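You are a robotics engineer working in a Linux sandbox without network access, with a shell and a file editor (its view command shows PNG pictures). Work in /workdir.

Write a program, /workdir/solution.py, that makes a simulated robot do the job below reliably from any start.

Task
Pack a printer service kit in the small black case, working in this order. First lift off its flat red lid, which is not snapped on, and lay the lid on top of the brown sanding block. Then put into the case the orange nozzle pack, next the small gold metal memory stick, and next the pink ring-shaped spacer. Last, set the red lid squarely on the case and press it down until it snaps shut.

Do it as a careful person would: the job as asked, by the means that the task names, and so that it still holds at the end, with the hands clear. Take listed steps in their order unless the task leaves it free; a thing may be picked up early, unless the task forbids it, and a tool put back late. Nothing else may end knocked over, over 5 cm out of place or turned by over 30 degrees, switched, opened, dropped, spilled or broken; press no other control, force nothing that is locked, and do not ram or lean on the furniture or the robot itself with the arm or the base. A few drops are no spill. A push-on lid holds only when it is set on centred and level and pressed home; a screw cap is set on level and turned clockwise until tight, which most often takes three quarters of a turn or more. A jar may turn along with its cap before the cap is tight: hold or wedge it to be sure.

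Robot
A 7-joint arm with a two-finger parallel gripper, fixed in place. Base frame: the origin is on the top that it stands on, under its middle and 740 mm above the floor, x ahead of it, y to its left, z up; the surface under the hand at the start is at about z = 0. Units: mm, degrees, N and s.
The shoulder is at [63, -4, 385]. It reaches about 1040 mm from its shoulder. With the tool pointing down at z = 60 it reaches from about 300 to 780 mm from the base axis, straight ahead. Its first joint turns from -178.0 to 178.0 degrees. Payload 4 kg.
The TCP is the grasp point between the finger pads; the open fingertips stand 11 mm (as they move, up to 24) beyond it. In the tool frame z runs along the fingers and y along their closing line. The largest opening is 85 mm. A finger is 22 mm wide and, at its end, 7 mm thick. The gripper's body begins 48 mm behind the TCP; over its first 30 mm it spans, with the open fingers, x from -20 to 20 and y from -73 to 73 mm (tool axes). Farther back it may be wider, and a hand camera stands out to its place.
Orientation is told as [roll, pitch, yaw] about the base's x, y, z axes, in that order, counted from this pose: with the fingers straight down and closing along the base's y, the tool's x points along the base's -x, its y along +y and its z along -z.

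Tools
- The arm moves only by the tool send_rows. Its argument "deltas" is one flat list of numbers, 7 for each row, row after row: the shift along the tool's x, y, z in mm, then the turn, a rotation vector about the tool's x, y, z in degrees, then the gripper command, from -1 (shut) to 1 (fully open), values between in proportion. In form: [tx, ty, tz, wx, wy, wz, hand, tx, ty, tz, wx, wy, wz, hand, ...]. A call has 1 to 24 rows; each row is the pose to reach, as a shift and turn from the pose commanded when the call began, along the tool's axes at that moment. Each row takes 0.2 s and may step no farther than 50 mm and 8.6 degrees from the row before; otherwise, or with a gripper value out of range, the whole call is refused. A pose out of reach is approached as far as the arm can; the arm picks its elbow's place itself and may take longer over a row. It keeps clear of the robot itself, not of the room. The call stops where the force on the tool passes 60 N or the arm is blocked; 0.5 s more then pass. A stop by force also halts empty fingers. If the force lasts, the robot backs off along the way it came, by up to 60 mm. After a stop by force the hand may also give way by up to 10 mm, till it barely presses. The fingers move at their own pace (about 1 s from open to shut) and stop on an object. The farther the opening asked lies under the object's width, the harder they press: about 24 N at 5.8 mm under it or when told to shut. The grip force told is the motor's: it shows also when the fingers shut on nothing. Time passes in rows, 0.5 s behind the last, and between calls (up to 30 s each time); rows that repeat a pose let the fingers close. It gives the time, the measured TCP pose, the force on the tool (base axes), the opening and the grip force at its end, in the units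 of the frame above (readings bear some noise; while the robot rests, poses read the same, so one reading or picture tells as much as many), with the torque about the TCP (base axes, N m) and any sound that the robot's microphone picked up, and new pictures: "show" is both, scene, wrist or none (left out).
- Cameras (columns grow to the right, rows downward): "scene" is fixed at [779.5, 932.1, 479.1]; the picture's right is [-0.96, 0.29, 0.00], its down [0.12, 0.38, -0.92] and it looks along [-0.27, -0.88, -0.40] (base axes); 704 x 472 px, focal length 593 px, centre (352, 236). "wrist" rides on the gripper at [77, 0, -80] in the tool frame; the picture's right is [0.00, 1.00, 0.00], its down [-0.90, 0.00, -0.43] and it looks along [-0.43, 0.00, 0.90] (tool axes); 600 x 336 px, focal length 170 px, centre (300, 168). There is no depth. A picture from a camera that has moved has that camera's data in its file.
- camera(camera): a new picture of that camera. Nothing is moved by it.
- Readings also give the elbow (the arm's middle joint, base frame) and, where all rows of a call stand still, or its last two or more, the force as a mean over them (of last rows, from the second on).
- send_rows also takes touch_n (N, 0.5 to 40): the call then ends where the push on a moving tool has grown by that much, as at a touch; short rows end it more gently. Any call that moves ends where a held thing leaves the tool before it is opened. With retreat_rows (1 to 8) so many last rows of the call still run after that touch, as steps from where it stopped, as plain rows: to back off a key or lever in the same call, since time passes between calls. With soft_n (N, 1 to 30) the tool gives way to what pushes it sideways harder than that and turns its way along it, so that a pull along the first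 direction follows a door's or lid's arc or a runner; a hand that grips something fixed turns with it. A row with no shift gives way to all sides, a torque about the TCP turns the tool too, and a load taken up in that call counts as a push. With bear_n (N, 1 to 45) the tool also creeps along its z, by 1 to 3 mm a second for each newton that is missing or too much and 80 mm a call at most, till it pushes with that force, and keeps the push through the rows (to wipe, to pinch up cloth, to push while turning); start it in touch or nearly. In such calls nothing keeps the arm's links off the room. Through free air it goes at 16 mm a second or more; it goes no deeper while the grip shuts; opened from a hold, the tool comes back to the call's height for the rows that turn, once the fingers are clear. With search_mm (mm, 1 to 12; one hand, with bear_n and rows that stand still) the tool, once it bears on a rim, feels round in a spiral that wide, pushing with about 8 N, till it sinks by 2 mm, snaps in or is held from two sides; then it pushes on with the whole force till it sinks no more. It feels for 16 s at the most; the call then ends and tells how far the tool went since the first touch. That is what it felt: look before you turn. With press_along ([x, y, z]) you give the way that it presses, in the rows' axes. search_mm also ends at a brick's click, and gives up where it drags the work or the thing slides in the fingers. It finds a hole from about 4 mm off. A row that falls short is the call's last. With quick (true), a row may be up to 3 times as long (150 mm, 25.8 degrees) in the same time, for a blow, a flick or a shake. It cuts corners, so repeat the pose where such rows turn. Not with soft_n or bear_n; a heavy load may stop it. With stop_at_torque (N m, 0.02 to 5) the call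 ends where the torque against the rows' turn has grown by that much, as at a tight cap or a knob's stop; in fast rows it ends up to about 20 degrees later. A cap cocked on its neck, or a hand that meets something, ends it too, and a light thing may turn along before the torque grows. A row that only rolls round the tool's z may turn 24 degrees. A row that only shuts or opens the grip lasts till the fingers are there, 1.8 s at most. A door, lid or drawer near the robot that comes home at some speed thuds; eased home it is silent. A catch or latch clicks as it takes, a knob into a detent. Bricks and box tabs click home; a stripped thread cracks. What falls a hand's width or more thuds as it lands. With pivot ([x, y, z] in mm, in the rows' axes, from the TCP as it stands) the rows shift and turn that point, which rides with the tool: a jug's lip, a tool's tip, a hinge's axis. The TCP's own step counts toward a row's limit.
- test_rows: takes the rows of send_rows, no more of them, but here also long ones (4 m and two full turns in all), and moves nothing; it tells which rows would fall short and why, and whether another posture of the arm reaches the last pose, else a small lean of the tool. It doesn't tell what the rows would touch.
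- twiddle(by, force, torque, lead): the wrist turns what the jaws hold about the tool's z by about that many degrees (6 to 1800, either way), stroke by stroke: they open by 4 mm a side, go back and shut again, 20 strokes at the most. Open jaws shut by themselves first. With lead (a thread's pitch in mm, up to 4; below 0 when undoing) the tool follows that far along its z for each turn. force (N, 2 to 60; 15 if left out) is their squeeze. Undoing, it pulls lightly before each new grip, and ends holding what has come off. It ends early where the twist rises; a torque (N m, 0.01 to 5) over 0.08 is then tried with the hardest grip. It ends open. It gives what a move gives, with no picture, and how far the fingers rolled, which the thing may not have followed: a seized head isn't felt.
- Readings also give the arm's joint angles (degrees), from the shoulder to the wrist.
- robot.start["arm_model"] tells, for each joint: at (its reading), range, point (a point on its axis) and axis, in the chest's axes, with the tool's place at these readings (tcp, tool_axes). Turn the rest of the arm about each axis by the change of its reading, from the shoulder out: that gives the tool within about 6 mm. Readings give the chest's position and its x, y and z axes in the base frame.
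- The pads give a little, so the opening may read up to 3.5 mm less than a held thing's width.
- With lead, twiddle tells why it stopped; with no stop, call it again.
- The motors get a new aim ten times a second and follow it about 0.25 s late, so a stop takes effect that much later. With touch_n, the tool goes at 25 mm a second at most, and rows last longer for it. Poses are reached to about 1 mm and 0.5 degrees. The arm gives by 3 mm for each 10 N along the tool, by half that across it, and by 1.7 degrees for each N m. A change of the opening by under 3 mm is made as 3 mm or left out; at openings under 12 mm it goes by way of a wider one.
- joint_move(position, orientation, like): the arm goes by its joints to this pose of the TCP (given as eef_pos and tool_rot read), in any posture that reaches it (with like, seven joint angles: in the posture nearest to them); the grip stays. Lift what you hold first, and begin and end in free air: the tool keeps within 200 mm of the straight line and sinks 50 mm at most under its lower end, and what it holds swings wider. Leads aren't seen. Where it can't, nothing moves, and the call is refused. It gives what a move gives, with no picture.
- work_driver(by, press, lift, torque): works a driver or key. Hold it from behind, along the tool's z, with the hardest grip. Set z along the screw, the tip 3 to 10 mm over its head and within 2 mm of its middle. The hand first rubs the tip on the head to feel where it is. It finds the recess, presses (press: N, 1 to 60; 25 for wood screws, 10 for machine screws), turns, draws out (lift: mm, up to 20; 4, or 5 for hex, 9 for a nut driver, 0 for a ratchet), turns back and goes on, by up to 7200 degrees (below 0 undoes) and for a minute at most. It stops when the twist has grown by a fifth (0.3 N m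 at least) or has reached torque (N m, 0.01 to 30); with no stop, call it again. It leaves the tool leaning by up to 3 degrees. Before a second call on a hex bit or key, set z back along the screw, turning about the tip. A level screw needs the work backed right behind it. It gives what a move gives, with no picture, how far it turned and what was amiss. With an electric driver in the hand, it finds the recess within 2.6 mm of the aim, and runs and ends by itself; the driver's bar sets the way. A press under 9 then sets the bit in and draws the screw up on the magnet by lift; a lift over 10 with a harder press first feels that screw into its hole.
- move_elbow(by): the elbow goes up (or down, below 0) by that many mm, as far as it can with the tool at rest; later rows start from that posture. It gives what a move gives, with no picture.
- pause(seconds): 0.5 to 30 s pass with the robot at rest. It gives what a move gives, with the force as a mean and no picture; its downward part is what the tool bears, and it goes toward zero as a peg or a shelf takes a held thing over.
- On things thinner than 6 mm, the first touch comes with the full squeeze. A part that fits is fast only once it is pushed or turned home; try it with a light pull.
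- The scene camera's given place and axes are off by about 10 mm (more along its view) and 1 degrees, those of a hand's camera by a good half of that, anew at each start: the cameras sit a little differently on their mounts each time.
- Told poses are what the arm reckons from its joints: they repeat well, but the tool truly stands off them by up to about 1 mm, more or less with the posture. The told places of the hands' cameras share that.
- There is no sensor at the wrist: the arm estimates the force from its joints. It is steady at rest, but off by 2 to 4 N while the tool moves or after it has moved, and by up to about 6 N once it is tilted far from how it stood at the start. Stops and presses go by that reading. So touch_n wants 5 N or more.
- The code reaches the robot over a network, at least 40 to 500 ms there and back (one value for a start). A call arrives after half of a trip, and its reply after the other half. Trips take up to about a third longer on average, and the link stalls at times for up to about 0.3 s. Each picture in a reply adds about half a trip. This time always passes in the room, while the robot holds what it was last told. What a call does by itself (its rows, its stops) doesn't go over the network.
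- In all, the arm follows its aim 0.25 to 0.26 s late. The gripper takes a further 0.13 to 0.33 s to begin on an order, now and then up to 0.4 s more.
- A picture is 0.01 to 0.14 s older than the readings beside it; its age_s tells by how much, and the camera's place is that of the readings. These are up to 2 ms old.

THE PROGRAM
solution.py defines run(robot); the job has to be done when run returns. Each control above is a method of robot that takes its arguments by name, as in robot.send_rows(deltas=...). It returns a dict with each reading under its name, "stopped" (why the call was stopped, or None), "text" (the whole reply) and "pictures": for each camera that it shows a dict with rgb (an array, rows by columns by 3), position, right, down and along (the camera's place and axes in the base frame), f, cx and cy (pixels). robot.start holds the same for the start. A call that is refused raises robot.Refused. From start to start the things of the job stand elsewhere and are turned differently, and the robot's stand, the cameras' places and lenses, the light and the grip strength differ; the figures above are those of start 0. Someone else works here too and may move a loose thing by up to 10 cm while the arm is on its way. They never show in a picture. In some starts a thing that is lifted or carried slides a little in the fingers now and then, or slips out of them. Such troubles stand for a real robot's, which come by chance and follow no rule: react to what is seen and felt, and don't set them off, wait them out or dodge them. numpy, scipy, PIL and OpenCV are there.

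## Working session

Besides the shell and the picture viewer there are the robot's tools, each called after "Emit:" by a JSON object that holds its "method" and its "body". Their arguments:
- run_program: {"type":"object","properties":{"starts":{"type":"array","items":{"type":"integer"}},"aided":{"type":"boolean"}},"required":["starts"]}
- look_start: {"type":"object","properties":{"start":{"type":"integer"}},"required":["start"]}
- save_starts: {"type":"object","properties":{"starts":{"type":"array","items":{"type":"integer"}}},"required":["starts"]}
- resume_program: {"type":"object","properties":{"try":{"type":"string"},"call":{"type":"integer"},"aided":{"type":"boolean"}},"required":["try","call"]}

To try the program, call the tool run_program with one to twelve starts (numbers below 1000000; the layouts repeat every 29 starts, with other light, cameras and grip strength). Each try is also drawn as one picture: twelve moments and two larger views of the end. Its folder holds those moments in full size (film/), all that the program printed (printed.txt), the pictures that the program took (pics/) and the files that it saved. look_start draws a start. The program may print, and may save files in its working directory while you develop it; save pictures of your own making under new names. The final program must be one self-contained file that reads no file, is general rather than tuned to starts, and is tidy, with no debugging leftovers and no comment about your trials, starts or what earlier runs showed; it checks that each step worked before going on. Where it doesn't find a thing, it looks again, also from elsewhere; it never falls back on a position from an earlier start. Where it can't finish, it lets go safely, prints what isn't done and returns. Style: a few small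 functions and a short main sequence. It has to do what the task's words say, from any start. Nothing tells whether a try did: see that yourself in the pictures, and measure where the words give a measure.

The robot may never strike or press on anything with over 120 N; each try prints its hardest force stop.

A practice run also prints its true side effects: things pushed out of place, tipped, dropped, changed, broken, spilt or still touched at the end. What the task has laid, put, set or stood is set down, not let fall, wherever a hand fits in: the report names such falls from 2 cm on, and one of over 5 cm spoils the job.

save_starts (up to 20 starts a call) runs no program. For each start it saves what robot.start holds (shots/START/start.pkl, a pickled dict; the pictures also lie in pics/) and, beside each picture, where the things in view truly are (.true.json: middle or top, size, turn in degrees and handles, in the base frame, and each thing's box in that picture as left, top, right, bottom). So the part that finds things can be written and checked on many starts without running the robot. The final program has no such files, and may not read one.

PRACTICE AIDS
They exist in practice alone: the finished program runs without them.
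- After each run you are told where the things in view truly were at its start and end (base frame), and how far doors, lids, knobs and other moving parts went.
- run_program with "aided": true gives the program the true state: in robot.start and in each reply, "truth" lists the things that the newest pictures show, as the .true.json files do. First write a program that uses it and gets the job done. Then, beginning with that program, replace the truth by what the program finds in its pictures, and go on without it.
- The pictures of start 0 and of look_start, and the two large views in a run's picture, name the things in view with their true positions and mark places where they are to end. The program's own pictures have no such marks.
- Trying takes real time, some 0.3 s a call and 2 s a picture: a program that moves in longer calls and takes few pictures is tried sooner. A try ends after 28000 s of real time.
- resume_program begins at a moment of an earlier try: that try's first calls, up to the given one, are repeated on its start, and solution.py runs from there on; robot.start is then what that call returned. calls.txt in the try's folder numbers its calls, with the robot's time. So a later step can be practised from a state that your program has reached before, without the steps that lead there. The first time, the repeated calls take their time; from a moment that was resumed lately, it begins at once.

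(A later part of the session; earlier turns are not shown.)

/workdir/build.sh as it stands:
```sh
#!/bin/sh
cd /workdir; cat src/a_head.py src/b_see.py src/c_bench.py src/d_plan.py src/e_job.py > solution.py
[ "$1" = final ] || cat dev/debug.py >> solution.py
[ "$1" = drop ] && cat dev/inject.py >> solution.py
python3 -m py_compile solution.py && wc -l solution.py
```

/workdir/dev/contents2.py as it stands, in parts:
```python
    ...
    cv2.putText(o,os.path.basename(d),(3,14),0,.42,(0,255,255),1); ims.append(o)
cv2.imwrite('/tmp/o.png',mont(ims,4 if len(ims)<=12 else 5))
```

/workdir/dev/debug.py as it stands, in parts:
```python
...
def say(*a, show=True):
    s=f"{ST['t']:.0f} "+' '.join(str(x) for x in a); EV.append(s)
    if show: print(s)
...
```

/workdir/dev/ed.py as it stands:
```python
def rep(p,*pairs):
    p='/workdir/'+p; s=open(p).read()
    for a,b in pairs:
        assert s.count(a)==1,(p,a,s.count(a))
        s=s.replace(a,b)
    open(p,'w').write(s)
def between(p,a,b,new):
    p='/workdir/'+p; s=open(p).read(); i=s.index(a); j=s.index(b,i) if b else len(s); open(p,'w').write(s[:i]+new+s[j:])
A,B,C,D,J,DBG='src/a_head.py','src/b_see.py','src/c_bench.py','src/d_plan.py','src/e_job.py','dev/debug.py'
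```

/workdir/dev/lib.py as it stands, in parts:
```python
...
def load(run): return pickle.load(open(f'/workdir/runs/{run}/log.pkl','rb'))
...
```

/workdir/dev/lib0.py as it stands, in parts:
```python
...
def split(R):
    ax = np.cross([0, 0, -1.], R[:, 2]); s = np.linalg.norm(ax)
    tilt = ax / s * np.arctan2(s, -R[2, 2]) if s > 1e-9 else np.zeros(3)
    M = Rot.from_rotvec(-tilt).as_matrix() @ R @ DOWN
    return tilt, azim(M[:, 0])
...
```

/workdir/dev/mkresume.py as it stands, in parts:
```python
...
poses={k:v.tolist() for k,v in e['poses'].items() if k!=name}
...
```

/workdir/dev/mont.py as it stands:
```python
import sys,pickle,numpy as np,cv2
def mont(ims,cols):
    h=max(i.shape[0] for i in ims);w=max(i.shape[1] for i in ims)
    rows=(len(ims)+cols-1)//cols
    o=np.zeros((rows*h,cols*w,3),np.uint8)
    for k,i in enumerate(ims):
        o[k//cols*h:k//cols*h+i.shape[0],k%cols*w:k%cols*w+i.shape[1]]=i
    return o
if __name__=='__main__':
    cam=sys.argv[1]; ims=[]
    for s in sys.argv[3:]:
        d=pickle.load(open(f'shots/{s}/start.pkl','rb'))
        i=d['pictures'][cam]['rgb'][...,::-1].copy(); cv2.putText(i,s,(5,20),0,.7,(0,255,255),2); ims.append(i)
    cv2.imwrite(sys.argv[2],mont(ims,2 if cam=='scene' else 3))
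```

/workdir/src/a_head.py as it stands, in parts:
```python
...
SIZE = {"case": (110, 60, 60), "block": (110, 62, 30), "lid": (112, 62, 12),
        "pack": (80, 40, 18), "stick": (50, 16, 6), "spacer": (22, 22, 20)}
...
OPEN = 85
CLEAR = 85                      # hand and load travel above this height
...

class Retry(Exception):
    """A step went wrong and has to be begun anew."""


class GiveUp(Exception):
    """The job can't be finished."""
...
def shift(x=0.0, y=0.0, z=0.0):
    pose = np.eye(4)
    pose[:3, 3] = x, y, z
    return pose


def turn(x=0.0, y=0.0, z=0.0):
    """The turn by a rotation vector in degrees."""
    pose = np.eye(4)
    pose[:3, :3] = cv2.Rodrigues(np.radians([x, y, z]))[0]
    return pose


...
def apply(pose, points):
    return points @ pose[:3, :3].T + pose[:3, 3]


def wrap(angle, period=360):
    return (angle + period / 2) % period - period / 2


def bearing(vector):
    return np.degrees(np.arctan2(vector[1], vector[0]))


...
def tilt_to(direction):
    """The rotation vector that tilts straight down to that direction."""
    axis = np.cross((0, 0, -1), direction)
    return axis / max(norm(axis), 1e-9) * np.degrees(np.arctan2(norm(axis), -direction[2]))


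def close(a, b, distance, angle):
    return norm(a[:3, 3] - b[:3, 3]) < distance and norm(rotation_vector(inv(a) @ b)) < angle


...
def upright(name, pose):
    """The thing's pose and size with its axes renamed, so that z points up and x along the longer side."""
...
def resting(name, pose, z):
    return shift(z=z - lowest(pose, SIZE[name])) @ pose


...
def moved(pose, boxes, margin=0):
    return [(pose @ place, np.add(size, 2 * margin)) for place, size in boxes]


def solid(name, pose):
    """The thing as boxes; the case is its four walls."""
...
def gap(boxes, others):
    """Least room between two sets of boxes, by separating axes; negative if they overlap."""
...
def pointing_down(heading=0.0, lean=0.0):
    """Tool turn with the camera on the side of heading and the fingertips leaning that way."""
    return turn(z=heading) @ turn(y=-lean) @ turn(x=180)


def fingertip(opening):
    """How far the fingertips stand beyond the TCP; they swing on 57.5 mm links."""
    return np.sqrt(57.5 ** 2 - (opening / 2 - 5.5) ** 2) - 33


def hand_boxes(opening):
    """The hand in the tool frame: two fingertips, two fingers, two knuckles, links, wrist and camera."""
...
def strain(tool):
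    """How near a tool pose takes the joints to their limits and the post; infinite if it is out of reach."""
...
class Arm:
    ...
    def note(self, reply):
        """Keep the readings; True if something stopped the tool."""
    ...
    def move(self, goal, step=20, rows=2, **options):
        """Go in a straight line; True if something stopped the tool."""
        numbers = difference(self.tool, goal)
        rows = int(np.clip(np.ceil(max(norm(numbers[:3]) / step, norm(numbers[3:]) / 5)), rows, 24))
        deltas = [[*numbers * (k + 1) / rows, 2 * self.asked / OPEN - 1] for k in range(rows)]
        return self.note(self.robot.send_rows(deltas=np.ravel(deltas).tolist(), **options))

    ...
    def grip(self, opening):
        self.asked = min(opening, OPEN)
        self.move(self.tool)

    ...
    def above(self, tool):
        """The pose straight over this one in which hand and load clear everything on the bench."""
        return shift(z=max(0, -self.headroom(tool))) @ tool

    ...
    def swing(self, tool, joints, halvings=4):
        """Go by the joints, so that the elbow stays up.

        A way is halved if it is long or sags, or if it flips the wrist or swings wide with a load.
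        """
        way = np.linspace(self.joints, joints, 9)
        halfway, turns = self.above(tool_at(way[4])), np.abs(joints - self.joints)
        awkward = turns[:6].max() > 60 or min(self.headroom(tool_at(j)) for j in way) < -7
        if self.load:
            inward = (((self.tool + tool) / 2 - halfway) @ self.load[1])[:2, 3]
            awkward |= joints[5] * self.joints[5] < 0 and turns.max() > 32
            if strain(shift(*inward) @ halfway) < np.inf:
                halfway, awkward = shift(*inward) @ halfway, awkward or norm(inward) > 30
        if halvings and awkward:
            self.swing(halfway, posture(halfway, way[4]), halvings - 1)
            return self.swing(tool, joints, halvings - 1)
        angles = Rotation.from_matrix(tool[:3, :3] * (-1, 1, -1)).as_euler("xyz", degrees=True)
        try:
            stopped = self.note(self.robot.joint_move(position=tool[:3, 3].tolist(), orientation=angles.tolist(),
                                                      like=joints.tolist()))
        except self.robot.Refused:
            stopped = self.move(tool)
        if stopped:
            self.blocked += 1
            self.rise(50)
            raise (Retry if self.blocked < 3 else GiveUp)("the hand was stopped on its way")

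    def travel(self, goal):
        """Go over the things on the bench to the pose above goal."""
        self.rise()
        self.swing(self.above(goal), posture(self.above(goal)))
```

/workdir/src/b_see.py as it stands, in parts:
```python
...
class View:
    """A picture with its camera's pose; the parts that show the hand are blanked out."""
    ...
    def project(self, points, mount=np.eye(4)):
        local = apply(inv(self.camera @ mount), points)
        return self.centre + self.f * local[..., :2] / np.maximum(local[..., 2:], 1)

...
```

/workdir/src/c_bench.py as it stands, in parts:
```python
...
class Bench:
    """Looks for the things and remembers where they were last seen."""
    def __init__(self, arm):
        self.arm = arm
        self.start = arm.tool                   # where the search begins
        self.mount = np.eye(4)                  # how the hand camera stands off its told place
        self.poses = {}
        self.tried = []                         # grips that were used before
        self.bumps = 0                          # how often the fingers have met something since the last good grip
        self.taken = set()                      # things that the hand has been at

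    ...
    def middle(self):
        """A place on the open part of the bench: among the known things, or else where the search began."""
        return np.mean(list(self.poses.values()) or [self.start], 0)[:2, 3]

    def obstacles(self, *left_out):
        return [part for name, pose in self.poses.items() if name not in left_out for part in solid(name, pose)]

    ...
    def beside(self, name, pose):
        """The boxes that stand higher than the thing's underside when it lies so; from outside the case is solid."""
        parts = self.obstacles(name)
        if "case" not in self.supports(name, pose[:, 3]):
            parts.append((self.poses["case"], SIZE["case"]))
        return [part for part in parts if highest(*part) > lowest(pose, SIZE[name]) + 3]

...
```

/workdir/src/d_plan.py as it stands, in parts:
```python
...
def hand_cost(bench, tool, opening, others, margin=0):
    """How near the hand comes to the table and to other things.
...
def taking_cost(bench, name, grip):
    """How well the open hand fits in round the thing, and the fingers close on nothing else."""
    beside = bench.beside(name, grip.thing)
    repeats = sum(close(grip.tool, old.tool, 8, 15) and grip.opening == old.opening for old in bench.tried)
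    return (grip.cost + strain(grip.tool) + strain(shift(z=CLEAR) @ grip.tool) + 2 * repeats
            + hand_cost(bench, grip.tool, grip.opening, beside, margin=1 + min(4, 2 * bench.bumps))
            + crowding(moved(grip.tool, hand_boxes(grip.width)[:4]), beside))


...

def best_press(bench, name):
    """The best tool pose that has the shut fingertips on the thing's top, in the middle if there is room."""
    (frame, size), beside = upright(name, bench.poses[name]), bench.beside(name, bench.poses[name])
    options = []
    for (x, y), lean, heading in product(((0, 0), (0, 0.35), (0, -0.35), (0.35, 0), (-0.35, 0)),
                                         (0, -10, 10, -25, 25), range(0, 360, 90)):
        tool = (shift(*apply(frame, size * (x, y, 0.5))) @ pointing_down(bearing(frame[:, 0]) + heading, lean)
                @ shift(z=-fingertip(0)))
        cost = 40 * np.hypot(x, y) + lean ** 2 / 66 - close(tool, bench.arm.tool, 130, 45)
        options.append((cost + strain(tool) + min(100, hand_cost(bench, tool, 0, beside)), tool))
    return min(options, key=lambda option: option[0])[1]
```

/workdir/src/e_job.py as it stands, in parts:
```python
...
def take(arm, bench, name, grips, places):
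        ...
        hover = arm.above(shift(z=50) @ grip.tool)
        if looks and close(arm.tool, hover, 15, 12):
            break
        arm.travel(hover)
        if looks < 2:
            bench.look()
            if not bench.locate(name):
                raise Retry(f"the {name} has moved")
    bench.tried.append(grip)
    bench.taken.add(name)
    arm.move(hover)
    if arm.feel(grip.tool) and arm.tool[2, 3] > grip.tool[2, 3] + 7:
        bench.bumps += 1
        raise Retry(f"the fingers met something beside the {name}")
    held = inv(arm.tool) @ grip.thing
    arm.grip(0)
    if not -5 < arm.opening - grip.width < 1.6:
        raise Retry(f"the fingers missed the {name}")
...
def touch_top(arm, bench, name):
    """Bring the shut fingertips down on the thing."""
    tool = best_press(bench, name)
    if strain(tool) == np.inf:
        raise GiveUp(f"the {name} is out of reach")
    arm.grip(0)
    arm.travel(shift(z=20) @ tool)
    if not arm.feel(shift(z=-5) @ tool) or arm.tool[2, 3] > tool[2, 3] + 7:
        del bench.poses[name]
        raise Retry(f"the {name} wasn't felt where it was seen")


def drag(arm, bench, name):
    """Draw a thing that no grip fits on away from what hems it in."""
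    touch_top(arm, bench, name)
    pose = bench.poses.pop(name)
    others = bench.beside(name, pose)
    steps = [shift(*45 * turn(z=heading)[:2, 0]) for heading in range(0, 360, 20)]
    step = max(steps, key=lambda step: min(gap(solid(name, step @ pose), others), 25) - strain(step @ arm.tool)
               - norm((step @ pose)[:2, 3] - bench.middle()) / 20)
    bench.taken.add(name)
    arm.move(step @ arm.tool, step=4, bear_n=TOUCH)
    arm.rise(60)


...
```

View /workdir/runs/062_start282/film.png

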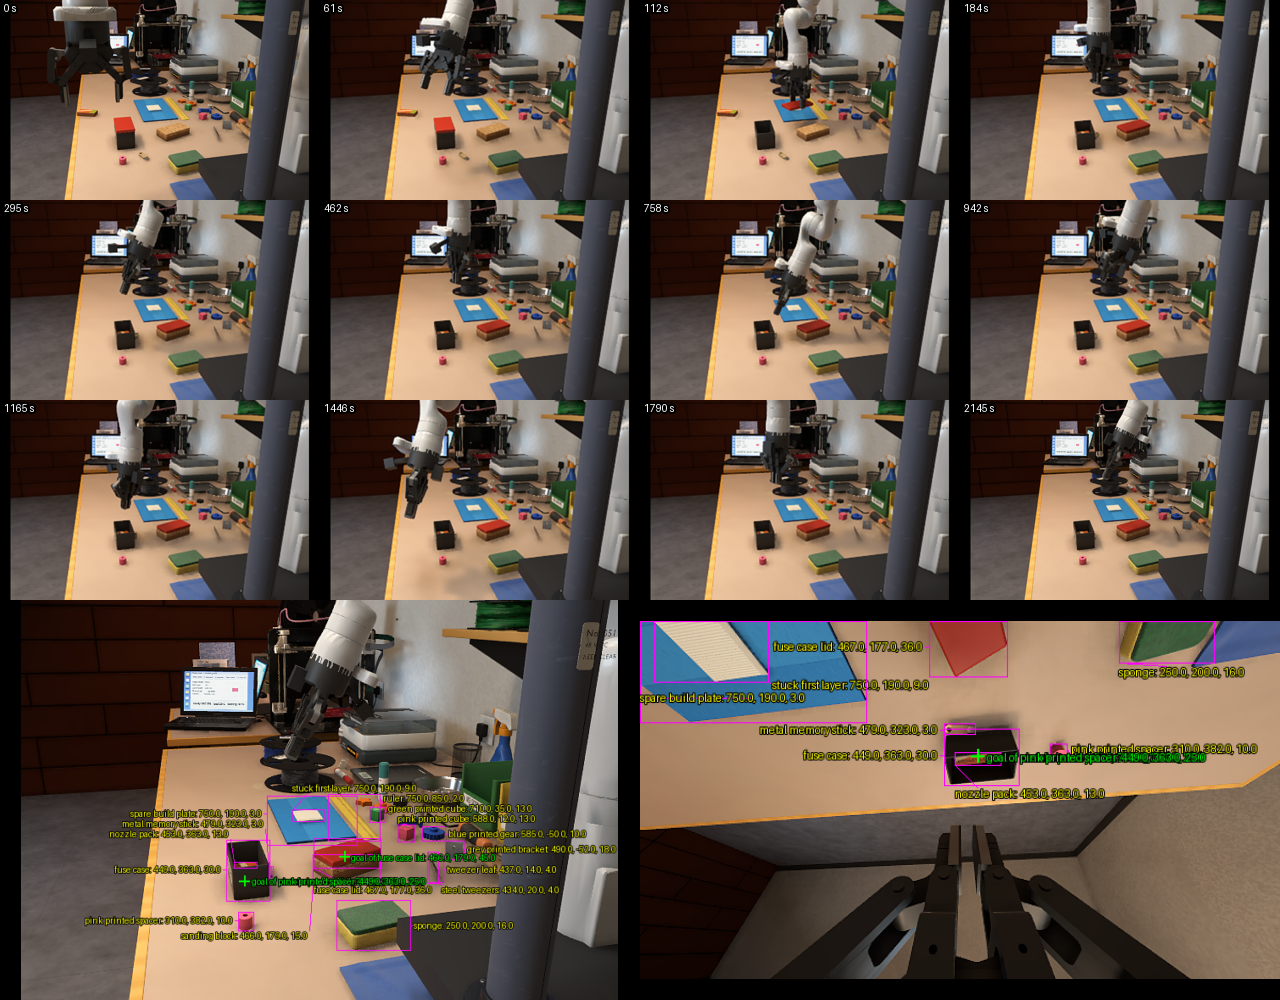

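```bash
cd /workdir && cat dev/lib.py dev/debug.py dev/inject.py; ls runs/062_start282/pics | sed -n 50,90p; ls dev
```

```text
import sys,time,pickle,json,glob,types,os
sys.path.insert(0,'/workdir/dev')
from mont import mont
exec(''.join(open(f'/workdir/src/{f}.py').read() for f in('a_head','b_see','c_bench','d_plan','e_job')))
cv2.setNumThreads(1)
NAMES={'fuse case lid':'lid','fuse case':'case','sanding block':'block','nozzle pack':'pack','metal memory stick':'stick','pink printed spacer':'spacer'}
def load(run): return pickle.load(open(f'/workdir/runs/{run}/log.pkl','rb'))
def tpose(t): return shift(*t['centre'])@turn(z=t.get('yaw',0))
def mkview(e,mount=None):
    return View(e['pic'],e['mount'] if mount is None else mount,moved(e['tool'],hand_boxes(e['opening'])[:7],1))
def mkbench(e):
    arm=types.SimpleNamespace(tool=e['tool'],opening=e['opening'],load=e['load'],dropped=set()); b=Bench(arm); b.poses=dict(e['poses']); b.mount=e['mount']; b.view=mkview(e); return b
def overlay(pic,v,name,pose,scr=(),S=300,text='',pad=10,marks=True):
    px=v.project(apply(pose,np.vstack(PARTS[name]))); c=(px.min(0)+px.max(0))/2; r=max(np.ptp(px,axis=0))/2+pad; k=S/2/r
    A=np.array([[k,0,S/2-c[0]*k],[0,k,S/2-c[1]*k]])
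    im=cv2.warpAffine(pic['rgb'][...,::-1].copy(),A,(S,S),flags=cv2.INTER_CUBIC)
    if marks:
        p,n,d,w=v.match(name,pose,2,scr); q=v.project(apply(pose,p))
        for a,m,dd in zip(q,n,d):
            b=a+m*(dd-a@m)
            cv2.circle(im,tuple(((a-c)*k+S/2).astype(int)),1,(0,255,0),-1); cv2.circle(im,tuple(((b-c)*k+S/2).astype(int)),1,(255,0,255),-1)
    cv2.putText(im,text,(3,14),0,.42,(0,255,255),1)
    return im


import pickle, traceback, time as _time
NAMES={'fuse case lid':'lid','fuse case':'case','sanding block':'block','nozzle pack':'pack','metal memory stick':'stick','pink printed spacer':'spacer'}
LOG=[]; EV=[]; ST={'t':0,'truth':{}}
def say(*a, show=True):
    s=f"{ST['t']:.0f} "+' '.join(str(x) for x in a); EV.append(s)
    if show: print(s)
class Guard:
    def __init__(s, robot, budget):
        s.robot, s.budget, s.start, s.Refused = robot, budget, robot.start, robot.Refused
    def __getattr__(s, name):
        def call(**kw):
            s.budget -= 1
            if s.budget < 0: raise SystemError('call budget')
            try: r = getattr(s.robot, name)(**kw)
            except s.Refused as e: say('REFUSED', name, str(e)[:150], np.round(ST['arm'].joints), np.round(kw.get('like', 0))); raise
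            ST['t'] = r.get('time', ST['t'])
            if name != 'camera': EV.append(f"{ST['t']:.0f} #{900-s.budget} {name} {r['eef_pos']} {np.round(r['joint angles']).astype(int).tolist()} w{r['grip_width']}/{r['grasp_force']} F{r['ft_force']} {r['stopped']} {r.get('heard')}")
            if r.get('heard') and 'snap' not in str(r['heard']): say('heard', r['heard'])
            if 'out of reach' in r['text']: say('reach', r['text'].split('out of reach')[1][:80], r['joint angles'])
            if name == 'camera':
                seen = {NAMES[t['name']]: t for t in r.get('truth', []) if t['name'] in NAMES}; ST['truth'].update(seen); arm = ST['arm']; b = ST['bench']
                LOG.append(dict(tag=kw['camera'], t=ST['t'], pic=r['pictures'][kw['camera']], tool=arm.tool.copy(), opening=arm.opening, load=arm.load, seen=seen, truth=dict(ST['truth']), poses=dict(b.poses), mount=b.mount))
                EV.append(f"pic {len(LOG)-1} {kw['camera']}")
            return r
        return call
def wrapfn(owner, name, after):
    f = getattr(owner, name) if not isinstance(owner, dict) else owner[name]
    def g(*a, **k):
        r = f(*a, **k); after(r, *a, **k); return r
    if isinstance(owner, dict): owner[name] = g
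    else: setattr(owner, name, g)
def err(name, pose):
    t = LOG[-1]['seen'].get(name)
    return (pose[:3, 3] - t['centre']).round(1).tolist() if t else pose[:3, 3].round().tolist()
wrapfn(Bench, '__init__', lambda r, b, arm: ST.update(bench=b, arm=arm))
wrapfn(Bench, 'best_fit', lambda f, b, n, near: say('fit', n, round(f.score, 2), err(n, f.pose), 'moved', round(norm((f.pose - near)[:3, 3])), show=False))
wrapfn(Bench, 'confirm', lambda ok, b, n, p, roll: say('confirm', n, p[:3, 3].round(), ok, 'pic', len(LOG) - 1, show=not ok))
wrapfn(Bench, 'spot', lambda ok, b, n: ok or say('not spotted', n, 'pic', len(LOG) - 1, show=False))
wrapfn(Bench, 'calibrate', lambda r, b: say('mount', b.mount[:3, 3].round(1), show=False))
wrapfn(Bench, 'check_load', lambda r, b: say('load', b.arm.load[0], b.arm.load[1][:3, 3].round(1), err(b.arm.load[0], b.arm.tool @ b.arm.load[1]), show=False))
wrapfn(globals(), 'best_grip', lambda g, b, n, *a: say('grip', n, g and (g.width, g.opening, round(g.cost, 1), g.tool[:3, 3].round(), round(norm(tilt_to(g.tool[:3, 2])))), show=False))
_ri = Retry.__init__
def _init(s, *a): say('RETRY', *a); _ri(s, *a)
Retry.__init__ = _init
_run = run
def run(robot):
    t = _time.process_time()
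    try: _run(Guard(robot, 900)); print('end', round(ST['t']), 'snapped', ST['arm'].snapped, 'cpu', round(_time.process_time() - t))
    except Exception: print(traceback.format_exc()[-700:])
    finally: pickle.dump(LOG, open('log.pkl', 'wb')); open('events.txt', 'w').write('\n'.join(EV))
wrapfn(globals(), 'lay_out', lambda ok, a, b, n, **k: say('LAID', n, ok, a.tool[:3, 3].round(), a.joints.round()))
wrapfn(globals(), 'drag', lambda p, a, b, n: say('DRAGGED', n))

import random
_rng = random.Random(); _plan = {'load': None, 'left': {}}
_swing = Arm.swing
def _drop_swing(arm, tool, joints, halvings=4):
    if arm.load and arm.taken_at is not _plan['load']:
        _plan['load'] = arm.taken_at; n = arm.load[0]; _plan['left'].setdefault(n, DROPS.get(n, 0))
        _plan['at'] = _rng.choice((0, 0, 1)) if _plan['left'][n] else -1
    if arm.load and halvings == 4:
        _plan['at'] -= 1
        if _plan['at'] == -1:
            n = arm.load[0]; _plan['left'][n] -= 1
            s = _rng.random(); j = arm.joints + s * (joints - arm.joints); t = arm.above(tool_at(j))
            u = shift(*((arm.tool * (1 - s) + tool * s - t) @ arm.load[1])[:2, 3]) @ t; t = u if strain(u) < np.inf else arm.tool
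            _swing(arm, t, posture(t, j), 3)
            say('DROP', n, (arm.tool @ arm.load[1])[:3, 3].round())
            arm.robot.send_rows(deltas=[0] * 6 + [min(1, 2 * (arm.opening + 8) / OPEN - 1)])
            arm.note(arm.robot.send_rows(deltas=[0] * 6 + [-1]))
    return _swing(arm, tool, joints, halvings)
Arm.swing = _drop_swing
DROPS = dict(lid=1, pack=2, stick=1, spacer=1)
055_wrist.png
057_wrist.json
057_wrist.png
058_wrist.json
058_wrist.png
060_wrist.json
060_wrist.png
063_wrist.json
063_wrist.png
067_wrist.json
067_wrist.png
076_wrist.json
076_wrist.png
078_wrist.json
078_wrist.png
084_wrist.json
084_wrist.png
089_wrist.json
089_wrist.png
100_wrist.json
100_wrist.png
102_wrist.json
102_wrist.png
108_wrist.json
108_wrist.png
112_wrist.json
112_wrist.png
121_wrist.json
121_wrist.png
124_wrist.json
124_wrist.png
126_wrist.json
126_wrist.png
128_wrist.json
128_wrist.png
138_wrist.json
138_wrist.png
142_wrist.json
142_wrist.png
144_wrist.json
144_wrist.png
aided.py
ba0.py
ba1.py
ba2.py
blk.py
blk2.py
calib.py
cands.py
cast.py
cast2.py
col.py
col2.py
contents.py
contents2.py
cover.py
debug.py
e1.py
e2.py
e3.py
e4.py
e5.py
ed.py
edge_test.py
ev.py
ev_rep.py
feat.py
fp.py
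gam.py
inject.py
lib.py
lib0.py
logs.py
lst.py
m1.png
m2.png
margins.py
mix_test.py
mkresume.py
mkset.py
mont.py
mounts.pkl
noise.py
ov.py
plan_test.py
resid.py
sector.py
see0.py
shapefit.py
show.py
square.py
starts.py
swing_test.py
t1.py
t2.py
t3.py
t4.py
t5.py
t6.py
t7.py
try_flip.py
v.py
v1.py
```

```bash
cd /workdir && cat > /tmp/a.py <<'E'
import sys; sys.path.insert(0,'/workdir/dev')
from lib import *
fs=sorted(glob.glob('runs/062_start282/pics/*wrist.png'), key=lambda f:int(os.path.basename(f).split('_')[0]))
ims=[]
for f in fs:
    n=int(os.path.basename(f).split('_')[0])
    if n<40 or len(ims)>=20: continue
    im=cv2.imread(f); j=json.load(open(f[:-3]+'json')); j['rgb']=im[...,::-1]
    v=View(j,np.eye(4),[]); p=v.project(np.array([[470,330,10.]]))[0]
    if not(20<p[0]<580 and 20<p[1]<316) or j['position'][2]>260: continue
    x,y=int(p[0]),int(p[1])
    o=cv2.resize(cv2.copyMakeBorder(im,110,110,110,110,0)[y+40:y+180,x+10:x+210],(300,210),interpolation=cv2.INTER_CUBIC)
    cv2.putText(o,os.path.basename(f),(3,14),0,.42,(0,255,255),1); ims.append(o)
cv2.imwrite('/tmp/o.png',mont(ims,5))
E
OMP_NUM_THREADS=1 python3 /tmp/a.py; cat dev/mkresume.py; python3 - <<'E'
import sys; sys.path.insert(0,'/workdir/dev')
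from lib import *
arm=types.SimpleNamespace(tool=shift(470,320,200)@pointing_down(35),opening=0,load=None,dropped={'stick'})
b=Bench(arm)
b.poses={'case':shift(449,363,30)@turn(z=-179),'block':shift(466,179,15)@turn(z=112),'lid':shift(467,177,36)@turn(z=-69),'pack':shift(453,363,13)@turn(z=180),'stick':shift(479,323,3)@turn(z=173),'spacer':shift(310,382,10)}
b.taken={'lid','pack','stick'}
t=best_press(b,'stick'); print(t.round(2)); print('tip',apply(t,np.array([0,0,fingertip(0)])), tilt_to(t[:3,2]), gap(moved(t,hand_boxes(0)),b.beside('stick',b.poses['stick'])))
pose=b.poses.pop('stick'); others=b.beside('stick',pose)
steps = [shift(*45 * turn(z=heading)[:2, 0]) for heading in range(0, 360, 20)]
step = max(steps, key=lambda step: min(gap(solid('stick', step @ pose), others), 25) - strain(step @ t)- norm((step @ pose)[:2, 3] - b.middle()) / 20)
print(step[:3,3])
E
```

```text
import sys,pickle,subprocess,numpy as np
run,pic,step,name=sys.argv[1],int(sys.argv[2]),int(sys.argv[3]),sys.argv[4]
e=pickle.load(open(f'/workdir/runs/{run}/log.pkl','rb'))[pic]
subprocess.run(['/workdir/build.sh'])
poses={k:v.tolist() for k,v in e['poses'].items() if k!=name}
open('/workdir/solution.py','a').write(f'''
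def _restore(r, b, arm):
    b.poses = {{k: np.array(v) for k, v in {poses}.items()}}; b.mount = np.array({e['mount'].tolist()})
    b.taken = {{"lid", "{name}"}}; arm.dropped.add("{name}"); arm.asked = arm.opening
wrapfn(Bench, '__init__', _restore)
STEPS = STEPS[{step}:]
''')
[[-1.1000e-01 -9.9000e-01  5.0000e-02  4.7707e+02]
 [-9.0000e-01  1.2000e-01  4.2000e-01  3.0728e+02]
 [-4.2000e-01  0.0000e+00 -9.1000e-01  2.7970e+01]
 [ 0.0000e+00  0.0000e+00  0.0000e+00  1.0000e+00]]
tip [478.31753168 317.44174155   6.        ] [24.81365379 -3.04673359  0.        ] 5.216405196109946
[ -7.814168   -44.31634889   0.        ]
```

View /tmp/o.png

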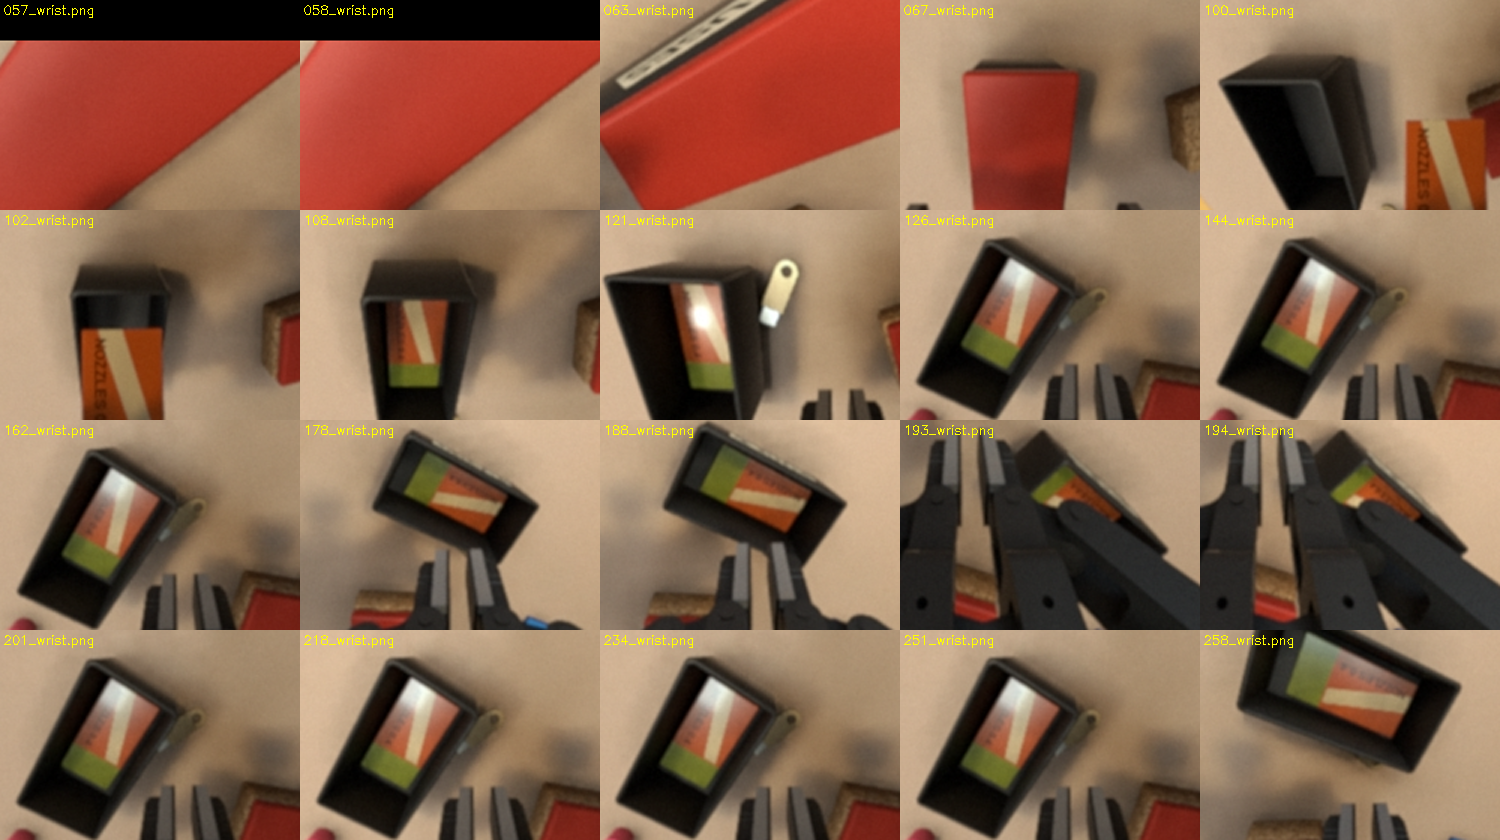

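```bash
cd /workdir && grep -c "DRAGGED" runs/*/printed.txt | grep -v ":0" ; grep -h "DRAGGED" runs/*/printed.txt | awk '{print $3}' | sort | uniq -c; grep -l "DRAGGED stick" runs/*/printed.txt; for f in $(grep -l "DRAGGED" runs/*/events.txt | tail -14); do echo == $f; grep -E "DRAGGED|confirm|RETRY" $f | grep -B2 -A2 DRAGGED | cut -c1-110 | head -14; done
```

```text
runs/024_start28/printed.txt:3
runs/024_start4/printed.txt:1
runs/025_start28/printed.txt:1
runs/025_start8/printed.txt:1
runs/030_start39/printed.txt:1
runs/031_start31/printed.txt:3
runs/031_start32/printed.txt:2
runs/032_start40/printed.txt:1
runs/032_start42/printed.txt:2
runs/046_start1024/printed.txt:1
runs/046_start1032/printed.txt:1
     12 lid
      1 pack
      1 spacer
      3 stick
runs/031_start31/printed.txt
runs/032_start40/printed.txt
== runs/024_start28/events.txt
99 RETRY the lid slipped out
106 confirm lid [456. 105.   6.] True pic 27
124 DRAGGED lid
124 RETRY the lid had to be moved first
130 confirm lid [476. 140.   6.] True pic 31
148 DRAGGED lid
148 RETRY the lid had to be moved first
154 confirm lid [502. 162.   6.] True pic 35
--
270 confirm pack [405. 220.  13.] False pic 51
323 confirm pack [449. 149.  20.] True pic 58
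341 DRAGGED pack
341 RETRY the pack had to be moved first
351 confirm pack [463. 130.  20.] False pic 62
== runs/024_start4/events.txt
99 RETRY the lid slipped out
104 confirm lid [ 536. -131.    6.] True pic 29
122 DRAGGED lid
122 RETRY the lid had to be moved first
126 confirm lid [ 578. -132.    6.] True pic 33
== runs/025_start28/events.txt
107 RETRY the lid slipped out
115 confirm lid [479. 151.   5.] True pic 28
133 DRAGGED lid
133 RETRY the lid had to be moved first
140 confirm lid [508. 174.   6.] True pic 32
== runs/025_start8/events.txt
86 RETRY the lid slipped out
93 confirm lid [ 234. -455.    6.] True pic 28
119 DRAGGED lid
119 RETRY the lid had to be moved first
125 confirm lid [ 262. -433.    6.] True pic 33
== runs/030_start39/events.txt
164 RETRY the lid slipped out
173 confirm lid [524. 174.   6.] True pic 36
191 DRAGGED lid
191 RETRY the lid had to be moved first
197 confirm lid [557. 186.   4.] True pic 40
== runs/031_start31/events.txt
120 RETRY the lid slipped out
130 confirm lid [462. 121.   4.] True pic 26
150 DRAGGED lid
150 RETRY the lid had to be moved first
159 confirm lid [494. 147.   3.] True pic 30
--
735 RETRY the stick wasn't felt where it was seen
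752 confirm stick [416. 173.   3.] True pic 101
780 DRAGGED stick
780 RETRY the stick had to be moved first
795 confirm stick [416. 173.   3.] True pic 105
823 DRAGGED stick
823 RETRY the stick had to be moved first
840 confirm stick [428. 166.   3.] True pic 109
== runs/031_start32/events.txt
117 RETRY the lid wasn't felt where it was seen
126 confirm lid [ 364. -113.    6.] True pic 31
143 DRAGGED lid
143 RETRY the lid had to be moved first
151 confirm lid [349. -83.   6.] True pic 35
167 DRAGGED lid
167 RETRY the lid had to be moved first
174 confirm lid [ 344. -119.    5.] True pic 39
== runs/032_start40/events.txt
600 RETRY the stick wasn't felt where it was seen
613 confirm stick [458. 163.   3.] True pic 94
636 DRAGGED stick
636 RETRY the stick had to be moved first
647 confirm stick [480. 146.   3.] True pic 98
== runs/032_start42/events.txt
115 RETRY the lid slipped out
125 confirm lid [424. 145.  25.] True pic 28
144 DRAGGED lid
144 RETRY the lid had to be moved first
152 confirm lid [424. 148.   6.] True pic 32
167 RETRY the lid wasn't felt where it was seen
179 confirm lid [429. 147.  22.] True pic 36
198 DRAGGED lid
198 RETRY the lid had to be moved first
206 confirm lid [439. 148.   6.] True pic 40
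== runs/046_start1024/events.txt
107 RETRY the lid slipped out
116 confirm lid [413. 178.   5.] True pic 28
134 DRAGGED lid
134 RETRY the lid had to be moved first
141 confirm lid [431. 211.   5.] True pic 32
== runs/046_start1032/events.txt
367 RETRY the spacer slipped out
373 confirm spacer [408. 199.  11.] True pic 59
390 DRAGGED spacer
390 RETRY the spacer had to be moved first
397 confirm spacer [451. 185.  10.] True pic 63
```

```bash
cd /workdir && cp -r src old/src_062 && cp runs/062_start280/solution.py old/solution_062_final.py && python3 - <<'E'
import sys; sys.path.insert(0,'dev')
from ed import *
between(D,'def best_press(bench, name):',None,'''def best_press(bench, name):
    """The best tool pose that has the shut fingertips on the thing's top, in the middle if there is room."""
    (frame, size), beside = upright(name, bench.poses[name]), bench.beside(name, bench.poses[name])
    options = []
    for (x, y), (lean, edge), heading in product(((0, 0), (0, 0.35), (0, -0.35), (0.35, 0), (-0.35, 0)),
                                                 PRESSES, range(0, 360, 90)):
        tool = (shift(*apply(frame, size * (x, y, 0.5))) @ pointing_down(bearing(frame[:, 0]) + heading, lean)
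                @ shift(edge, 0, -fingertip(0)))
        cost = 40 * np.hypot(x, y) + lean ** 2 / 66 + abs(edge) / 6 - close(tool, bench.arm.tool, 130, 45)
        cost += 8 * bench.repeats(tool, 0) + strain(tool) + min(100, hand_cost(bench, tool, 0, beside))
        options.append((cost, tool))
    return min(options, key=lambda option: option[0])[1]
''')
rep(D,('''    repeats = sum(close(grip.tool, old.tool, 8, 15) and grip.opening == old.opening for old in bench.tried)
    return (grip.cost + strain(grip.tool) + strain(shift(z=CLEAR) @ grip.tool) + 2 * repeats
''','''    return (grip.cost + strain(grip.tool) + strain(shift(z=CLEAR) @ grip.tool)
            + 2 * bench.repeats(grip.tool, grip.opening)
'''))
rep(A,('''

class Retry(Exception):''','''# Leans of the shut fingertips for pressing, each with how far from their middle they touch.
PRESSES = [(0, 0), (0, -9), (0, 9), (-10, -11), (10, 11), (-25, -11), (25, 11)]


class Retry(Exception):'''))
rep(C,('''        self.tried = []                         # grips that were used before
''','''        self.tried = []                         # tool poses and openings that were used before
'''),('''    def obstacles(self''','''    def repeats(self, tool, opening):
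        return sum(close(tool, old, 8, 15) and opening == old_opening for old, old_opening in self.tried)

    def obstacles(self'''))
rep(J,('''    bench.tried.append(grip)
''','''    bench.tried.append((grip.tool, grip.opening))
'''),
('''    step = max(steps, key=lambda step: min(gap(solid(name, step @ pose), others), 25) - strain(step @ arm.tool)
               - norm((step @ pose)[:2, 3] - bench.middle()) / 20)
    bench.taken.add(name)
''','''    step = max(steps, key=lambda step: min(gap(solid(name, step @ pose), others), 25) - strain(step @ arm.tool)
               + min(gap(moved(step @ arm.tool, hand_boxes(0)), others), 4)
               - norm((step @ pose)[:2, 3] - bench.middle()) / 20)
    bench.tried.append((arm.tool, 0))
    bench.taken.add(name)
'''))
E
sed -n 38,50p src/a_head.py; awk 'length>120' src/*.py
cat > dev/inject_tight.py <<'E'

import random
_rng = random.Random(); _left = dict(pack=1, stick=1, spacer=1)
_set_down = set_down
def set_down(arm, bench, support):
    n = arm.load[0]
    if _left.get(n, 0) and _rng.random() < CHANCE[n]:
        _left[n] -= 1
        for _ in range(200):
            side = _rng.choice((0, 0, 180, 180, 90, 270)); along, out = (55, 30) if side % 180 == 0 else (30, 55)
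            yaw = _rng.choice((0, 180)) + _rng.uniform(-8, 8)
            p = bench.poses['case'] @ turn(z=side) @ shift(_rng.uniform(-.6, .6) * along, out + SIZE[n][1] / 2 + _rng.uniform(1.5, 5)) @ turn(z=yaw)
            p = resting(n, p, 0); t = p @ inv(arm.load[1])
            if gap(solid(n, p), bench.obstacles()) < 0.5 or strain(arm.above(t)) > 3: continue
            z = next((z for z in range(0, 90, 3) if gap(moved(shift(z=z) @ t, hand_boxes(arm.opening + 8)), bench.obstacles()) > 3), 90)
            arm.travel(t); arm.move(shift(z=z) @ t, step=8)
            say('DROP', n, p[:3, 3].round(), z)
            arm.robot.send_rows(deltas=[0] * 6 + [min(1, 2 * (arm.opening + 8) / OPEN - 1)])
            arm.note(arm.robot.send_rows(deltas=[0] * 6 + [-1]))
    _left[n] = 0
    return _set_down(arm, bench, support)
CHANCE = dict(pack=0.3, stick=1, spacer=0.5)
E
cat > build.sh <<'E'
#!/bin/sh
cd /workdir; cat src/a_head.py src/b_see.py src/c_bench.py src/d_plan.py src/e_job.py > solution.py
[ "$1" = final ] || cat dev/debug.py >> solution.py
[ "$1" = drop ] && cat dev/inject.py >> solution.py
[ "$1" = tight ] && cat dev/inject_tight.py >> solution.py
python3 -m py_compile solution.py && wc -l solution.py
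E
./build.sh; python3 - <<'E'
import sys; sys.path.insert(0,'/workdir/dev')
from lib import *
arm=types.SimpleNamespace(tool=shift(470,320,200)@pointing_down(35),opening=0,load=None,dropped={'stick'})
b=Bench(arm)
b.poses={'case':shift(449,363,30)@turn(z=-179),'block':shift(466,179,15)@turn(z=112),'lid':shift(467,177,36)@turn(z=-69),'pack':shift(453,363,13)@turn(z=180),'stick':shift(479,323,3)@turn(z=173),'spacer':shift(310,382,10)}
b.taken={'lid','pack','stick'}
for k in range(6):
    t=best_press(b,'stick'); print('tip in stick',apply(inv(b.poses['stick'])@t,np.array([0,0,fingertip(0)])).round(1), (inv(b.poses['stick'])@t)[:3,0].round(2), tilt_to(t[:3,2]).round(), round(gap(moved(t,hand_boxes(0)),b.beside('stick',b.poses['stick'])),1)); b.tried.append((t,0))
E
```

```text
STANCES = {"lid": [(0, 18, 0), (0, 38, 0), (32, 0, 0), (62, 0, 0), (90, 0, 0)],
           "pack": [(90, 0, 0), (0, 90, 0), (0, 25, 0), (0, 52, 0)],
           "stick": [(90, 0, 0)], "spacer": [(90, 0, 0)]}
# Tilts from which a thing settles flat when it is let go.
SETTLING = [(0, 0, 0), (45, 0, 0), (-45, 0, 0)] + [(0, side * tilt, 0) for tilt in (25, 45, 65, 75) for side in (-1, 1)]
# Leans of the shut fingertips for pressing, each with how far from their middle they touch.
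PRESSES = [(0, 0), (0, -9), (0, 9), (-10, -11), (10, 11), (-25, -11), (25, 11)]


class Retry(Exception):
    """A step went wrong and has to be begun anew."""


1247 solution.py
tip in stick [-0.  14.6  3. ] [ 0. -1.  0.] [-0. -0. -0.] 0.7
tip in stick [-0.  14.6  3. ] [-0.  1.  0.] [0. 0. 0.] 0.7
tip in stick [-0.  14.6  3. ] [ 0. -1.  0.] [-0. -0. -0.] 0.7
tip in stick [-0.  14.6  3. ] [-0.  1.  0.] [0. 0. 0.] 0.7
tip in stick [-0.  14.6  3. ] [ 0. -1.  0.] [-0. -0. -0.] 0.7
tip in stick [-0.  14.6  3. ] [-0.  1.  0.] [0. 0. 0.] 0.7
```

Emit:
{"method": "run_program", "body": {"starts": [282]}}

```text
start 282: the program ran to its end; ended at 401 s after 223 calls; force stops 0; side effects: none; picture: runs/063_start282/film.png
truly, at the start (base frame, mm): fuse case lid middle [449.0, 361.0, 67.0], turned 180.0 degrees; sanding block middle [466.0, 179.0, 15.0], turned 112.0 degrees; nozzle pack middle [746.0, 490.0, 9.0], turned -111.0 degrees; fuse case middle [450.0, 361.0, 30.0], turned 180.0 degrees; metal memory stick middle [333.0, 313.0, 3.0], turned -159.0 degrees; pink printed spacer middle [310.0, 382.0, 10.0], turned 93.0 degrees; sponge middle [250.0, 200.0, 16.0]
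truly, at the end (base frame, mm): fuse case lid middle [451.0, 362.0, 67.0], turned 180.0 degrees; sanding block middle [466.0, 179.0, 15.0], turned 112.0 degrees; fuse case middle [451.0, 362.0, 30.0], turned 180.0 degrees; sponge middle [250.0, 200.0, 16.0]; stuck first layer middle [750.0, 190.0, 9.0], turned 180.0 degrees; steel tweezers middle [434.0, 20.0, 4.0], turned 166.0 degrees; spare build plate middle [750.0, 190.0, 3.0], turned 180.0 degrees; tweezer leaf middle [437.0, 14.0, 4.0], turned to -0.0 degrees (shut 0.0, open 4.0); pink printed cube middle [588.0, 12.0, 13.0], turned 116.0 degrees; grey printed bracket middle [490.0, -52.0, 18.0], turned -32.0 degrees; ruler middle [750.0, 85.0, 2.0], turned 180.0 degrees; green printed cube middle [710.0, 35.0, 13.0], turned -143.0 degrees
truly, parts that move: tweezer leaf turns from 0 (shut) to 4 (open) degrees: -0 at the start, -0 to -0 on the way, -0 at the end
144 RETRY the pack slipped out
Trying again: the pack slipped out.
169 RETRY the fingers met something beside the pack
Trying again: the fingers met something beside the pack.
189 RETRY the pack has moved
Trying again: the pack has moved.
212 RETRY the pack slipped out
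Trying again: the pack slipped out.
221 confirm block [466. 178.  15.] False pic 43
end 401 snapped True cpu 32
```

```bash
cd /workdir && python3 - <<'E'
import sys; sys.path.insert(0,'dev')
from ed import *
between(D,'def best_press(bench, name):',None,'''def best_press(bench, name):
    """The best tool pose that has the shut fingertips on the thing's top, in the middle if there is room."""
    (frame, size), beside = upright(name, bench.poses[name]), bench.beside(name, bench.poses[name])
    best = np.inf, None
    for (x, y), (lean, edge), heading in product(((0, 0), (0, 0.35), (0, -0.35), (0.35, 0), (-0.35, 0)),
                                                 PRESSES, range(0, 360, 10)):
        tool = (shift(*apply(frame, size * (x, y, 0.5))) @ pointing_down(bearing(frame[:, 0]) + heading, lean)
                @ shift(edge, 0, -fingertip(0)))
        cost = 40 * np.hypot(x, y) + lean ** 2 / 66 + abs(edge) / 6 + abs(wrap(heading, 90)) / 10
        if cost < best[0]:
            cost += strain(tool) + 8 * bench.repeats(tool, 0) + (not close(tool, bench.arm.tool, 130, 45))
        if cost < best[0]:
            cost += min(100, hand_cost(bench, tool, 0, beside))
        if cost < best[0]:
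            best = cost, tool
    return best[1]
''')
rep(J,('''    if strain(tool) == np.inf:
        raise GiveUp(f"the {name} is out of reach")''','''    if tool is None:
        raise GiveUp(f"the {name} is out of reach")'''))
E
python3 - <<'E'
import sys; sys.path.insert(0,'/workdir/dev')
from lib import *
arm=types.SimpleNamespace(tool=shift(470,320,200)@pointing_down(35),opening=0,load=None,dropped={'stick'})
b=Bench(arm)
b.poses={'case':shift(449,363,30)@turn(z=-179),'block':shift(466,179,15)@turn(z=112),'lid':shift(467,177,36)@turn(z=-69),'pack':shift(453,363,13)@turn(z=180),'stick':shift(479,323,3)@turn(z=173),'spacer':shift(310,382,10)}
b.taken={'lid','pack','stick'}
for k in range(6):
    t0=time.time(); t=best_press(b,'stick'); print('tip in stick',apply(inv(b.poses['stick'])@t,np.array([0,0,fingertip(0)])).round(1), (inv(b.poses['stick'])@t)[:3,0].round(2), tilt_to(t[:3,2]).round(), round(gap(moved(t,hand_boxes(0)),b.beside('stick',b.poses['stick'])),1), round(time.time()-t0,2)); b.tried.append((t,0))
L=load('063_start282')
for i,e in enumerate(L):
    if e['load'] and e['load'][0]=='stick': print(i, {k:v[:3,3].round().tolist() for k,v in e['poses'].items()}); break
E
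grep -n "" runs/062_start282/calls.txt | sed -n 92,102p
```

```text
tip in stick [-1.6 14.5  3. ] [ 0.17 -0.98  0.  ] [ 0. -0.  0.] 4.1 0.35
tip in stick [-1.6 14.5  3. ] [-0.17  0.98  0.  ] [-0.  0.  0.] 4.1 0.42
tip in stick [-19.1   8.9   3. ] [ 0.17 -0.98  0.  ] [ 0. -0.  0.] 1.7 0.64
tip in stick [-19.1   8.9   3. ] [-0.17  0.98  0.  ] [-0.  0.  0.] 1.7 0.65
tip in stick [-1.6 14.5  3. ] [ 0.17 -0.98  0.  ] [ 0. -0.  0.] 4.1 0.69
tip in stick [-1.6 14.5  3. ] [-0.17  0.98  0.  ] [-0.  0.  0.] 4.1 0.72
59 {'case': [449.0, 360.0, 30.0], 'block': [466.0, 178.0, 15.0], 'spacer': [310.0, 382.0, 10.0], 'lid': [466.0, 177.0, 36.0], 'pack': [446.0, 360.0, 13.0]}
92:92 167.1 s send_rows
93:93 172.0 s send_rows
94:94 173.6 s send_rows
95:95 175.6 s send_rows
96:96 177.2 s joint_move
97:97 178.7 s send_rows
98:98 178.8 s camera
99:99 183.8 s joint_move
100:100 183.9 s camera
101:101 185.7 s joint_move
102:102 185.8 s camera
```

```bash
cd /workdir && python3 dev/mkresume.py 063_start282 59 3 stick && tail -8 solution.py | cut -c1-200
```

```text
1251 solution.py
wrapfn(globals(), 'lay_out', lambda ok, a, b, n, **k: say('LAID', n, ok, a.tool[:3, 3].round(), a.joints.round()))
wrapfn(globals(), 'drag', lambda p, a, b, n: say('DRAGGED', n))

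def _restore(r, b, arm):
    b.poses = {k: np.array(v) for k, v in {'case': [[0.9999972412980805, 0.002348913840254191, 0.0, 448.9872272565189], [-0.00234891384025418, 0.9999972412980803, 0.0, 360.4597867207224], [0.0, 0.0, 1
    b.taken = {"lid", "stick"}; arm.dropped.add("stick"); arm.asked = arm.opening
wrapfn(Bench, '__init__', _restore)
STEPS = STEPS[3:]
```

Emit:
{"method": "resume_program", "body": {"try": "062_start282", "call": 97}}

```text
start 282: the program ran to its end; ended at 385 s after 101 calls; force stops 0; side effects: none; picture: runs/064_start282/film.png
truly, at the start (base frame, mm): fuse case lid middle [449.0, 361.0, 67.0], turned 180.0 degrees; sanding block middle [466.0, 179.0, 15.0], turned 112.0 degrees; nozzle pack middle [746.0, 490.0, 9.0], turned -111.0 degrees; fuse case middle [450.0, 361.0, 30.0], turned 180.0 degrees; metal memory stick middle [333.0, 313.0, 3.0], turned -159.0 degrees; pink printed spacer middle [310.0, 382.0, 10.0], turned 93.0 degrees; sponge middle [250.0, 200.0, 16.0]
truly, at the end (base frame, mm): fuse case lid middle [449.0, 361.0, 67.0], turned -180.0 degrees; sanding block middle [466.0, 179.0, 15.0], turned 112.0 degrees; fuse case middle [449.0, 361.0, 30.0], turned -180.0 degrees; sponge middle [250.0, 200.0, 16.0]; steel tweezers middle [434.0, 20.0, 4.0], turned 166.0 degrees; stuck first layer middle [750.0, 190.0, 9.0], turned 180.0 degrees; tweezer leaf middle [437.0, 14.0, 4.0], turned to -0.0 degrees (shut 0.0, open 4.0); spare build plate middle [750.0, 190.0, 3.0], turned 180.0 degrees; pink printed cube middle [588.0, 12.0, 13.0], turned 116.0 degrees; grey printed bracket middle [490.0, -52.0, 18.0], turned -32.0 degrees; ruler middle [750.0, 85.0, 2.0], turned 180.0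 degrees; green printed cube middle [710.0, 35.0, 13.0], turned -143.0 degrees
truly, parts that move: tweezer leaf turns from 0 (shut) to 4 (open) degrees: -0 at the start, -0 to -0 on the way, -0 at the end
188 LAID stick False [398. 269. 250.] [ 41.  17.   1. 128.  12.  10. -17.]
206 DRAGGED stick
206 RETRY the stick had to be moved first
Trying again: the stick had to be moved first.
259 LAID stick True [590. 354. 108.] [35. 52.  1. 88.  1. 19. -4.]
259 RETRY the stick had to be moved first
Trying again: the stick had to be moved first.
end 384 snapped True cpu 21
```

```bash
cd /workdir && ./build.sh tight
```

```text
1273 solution.py
```

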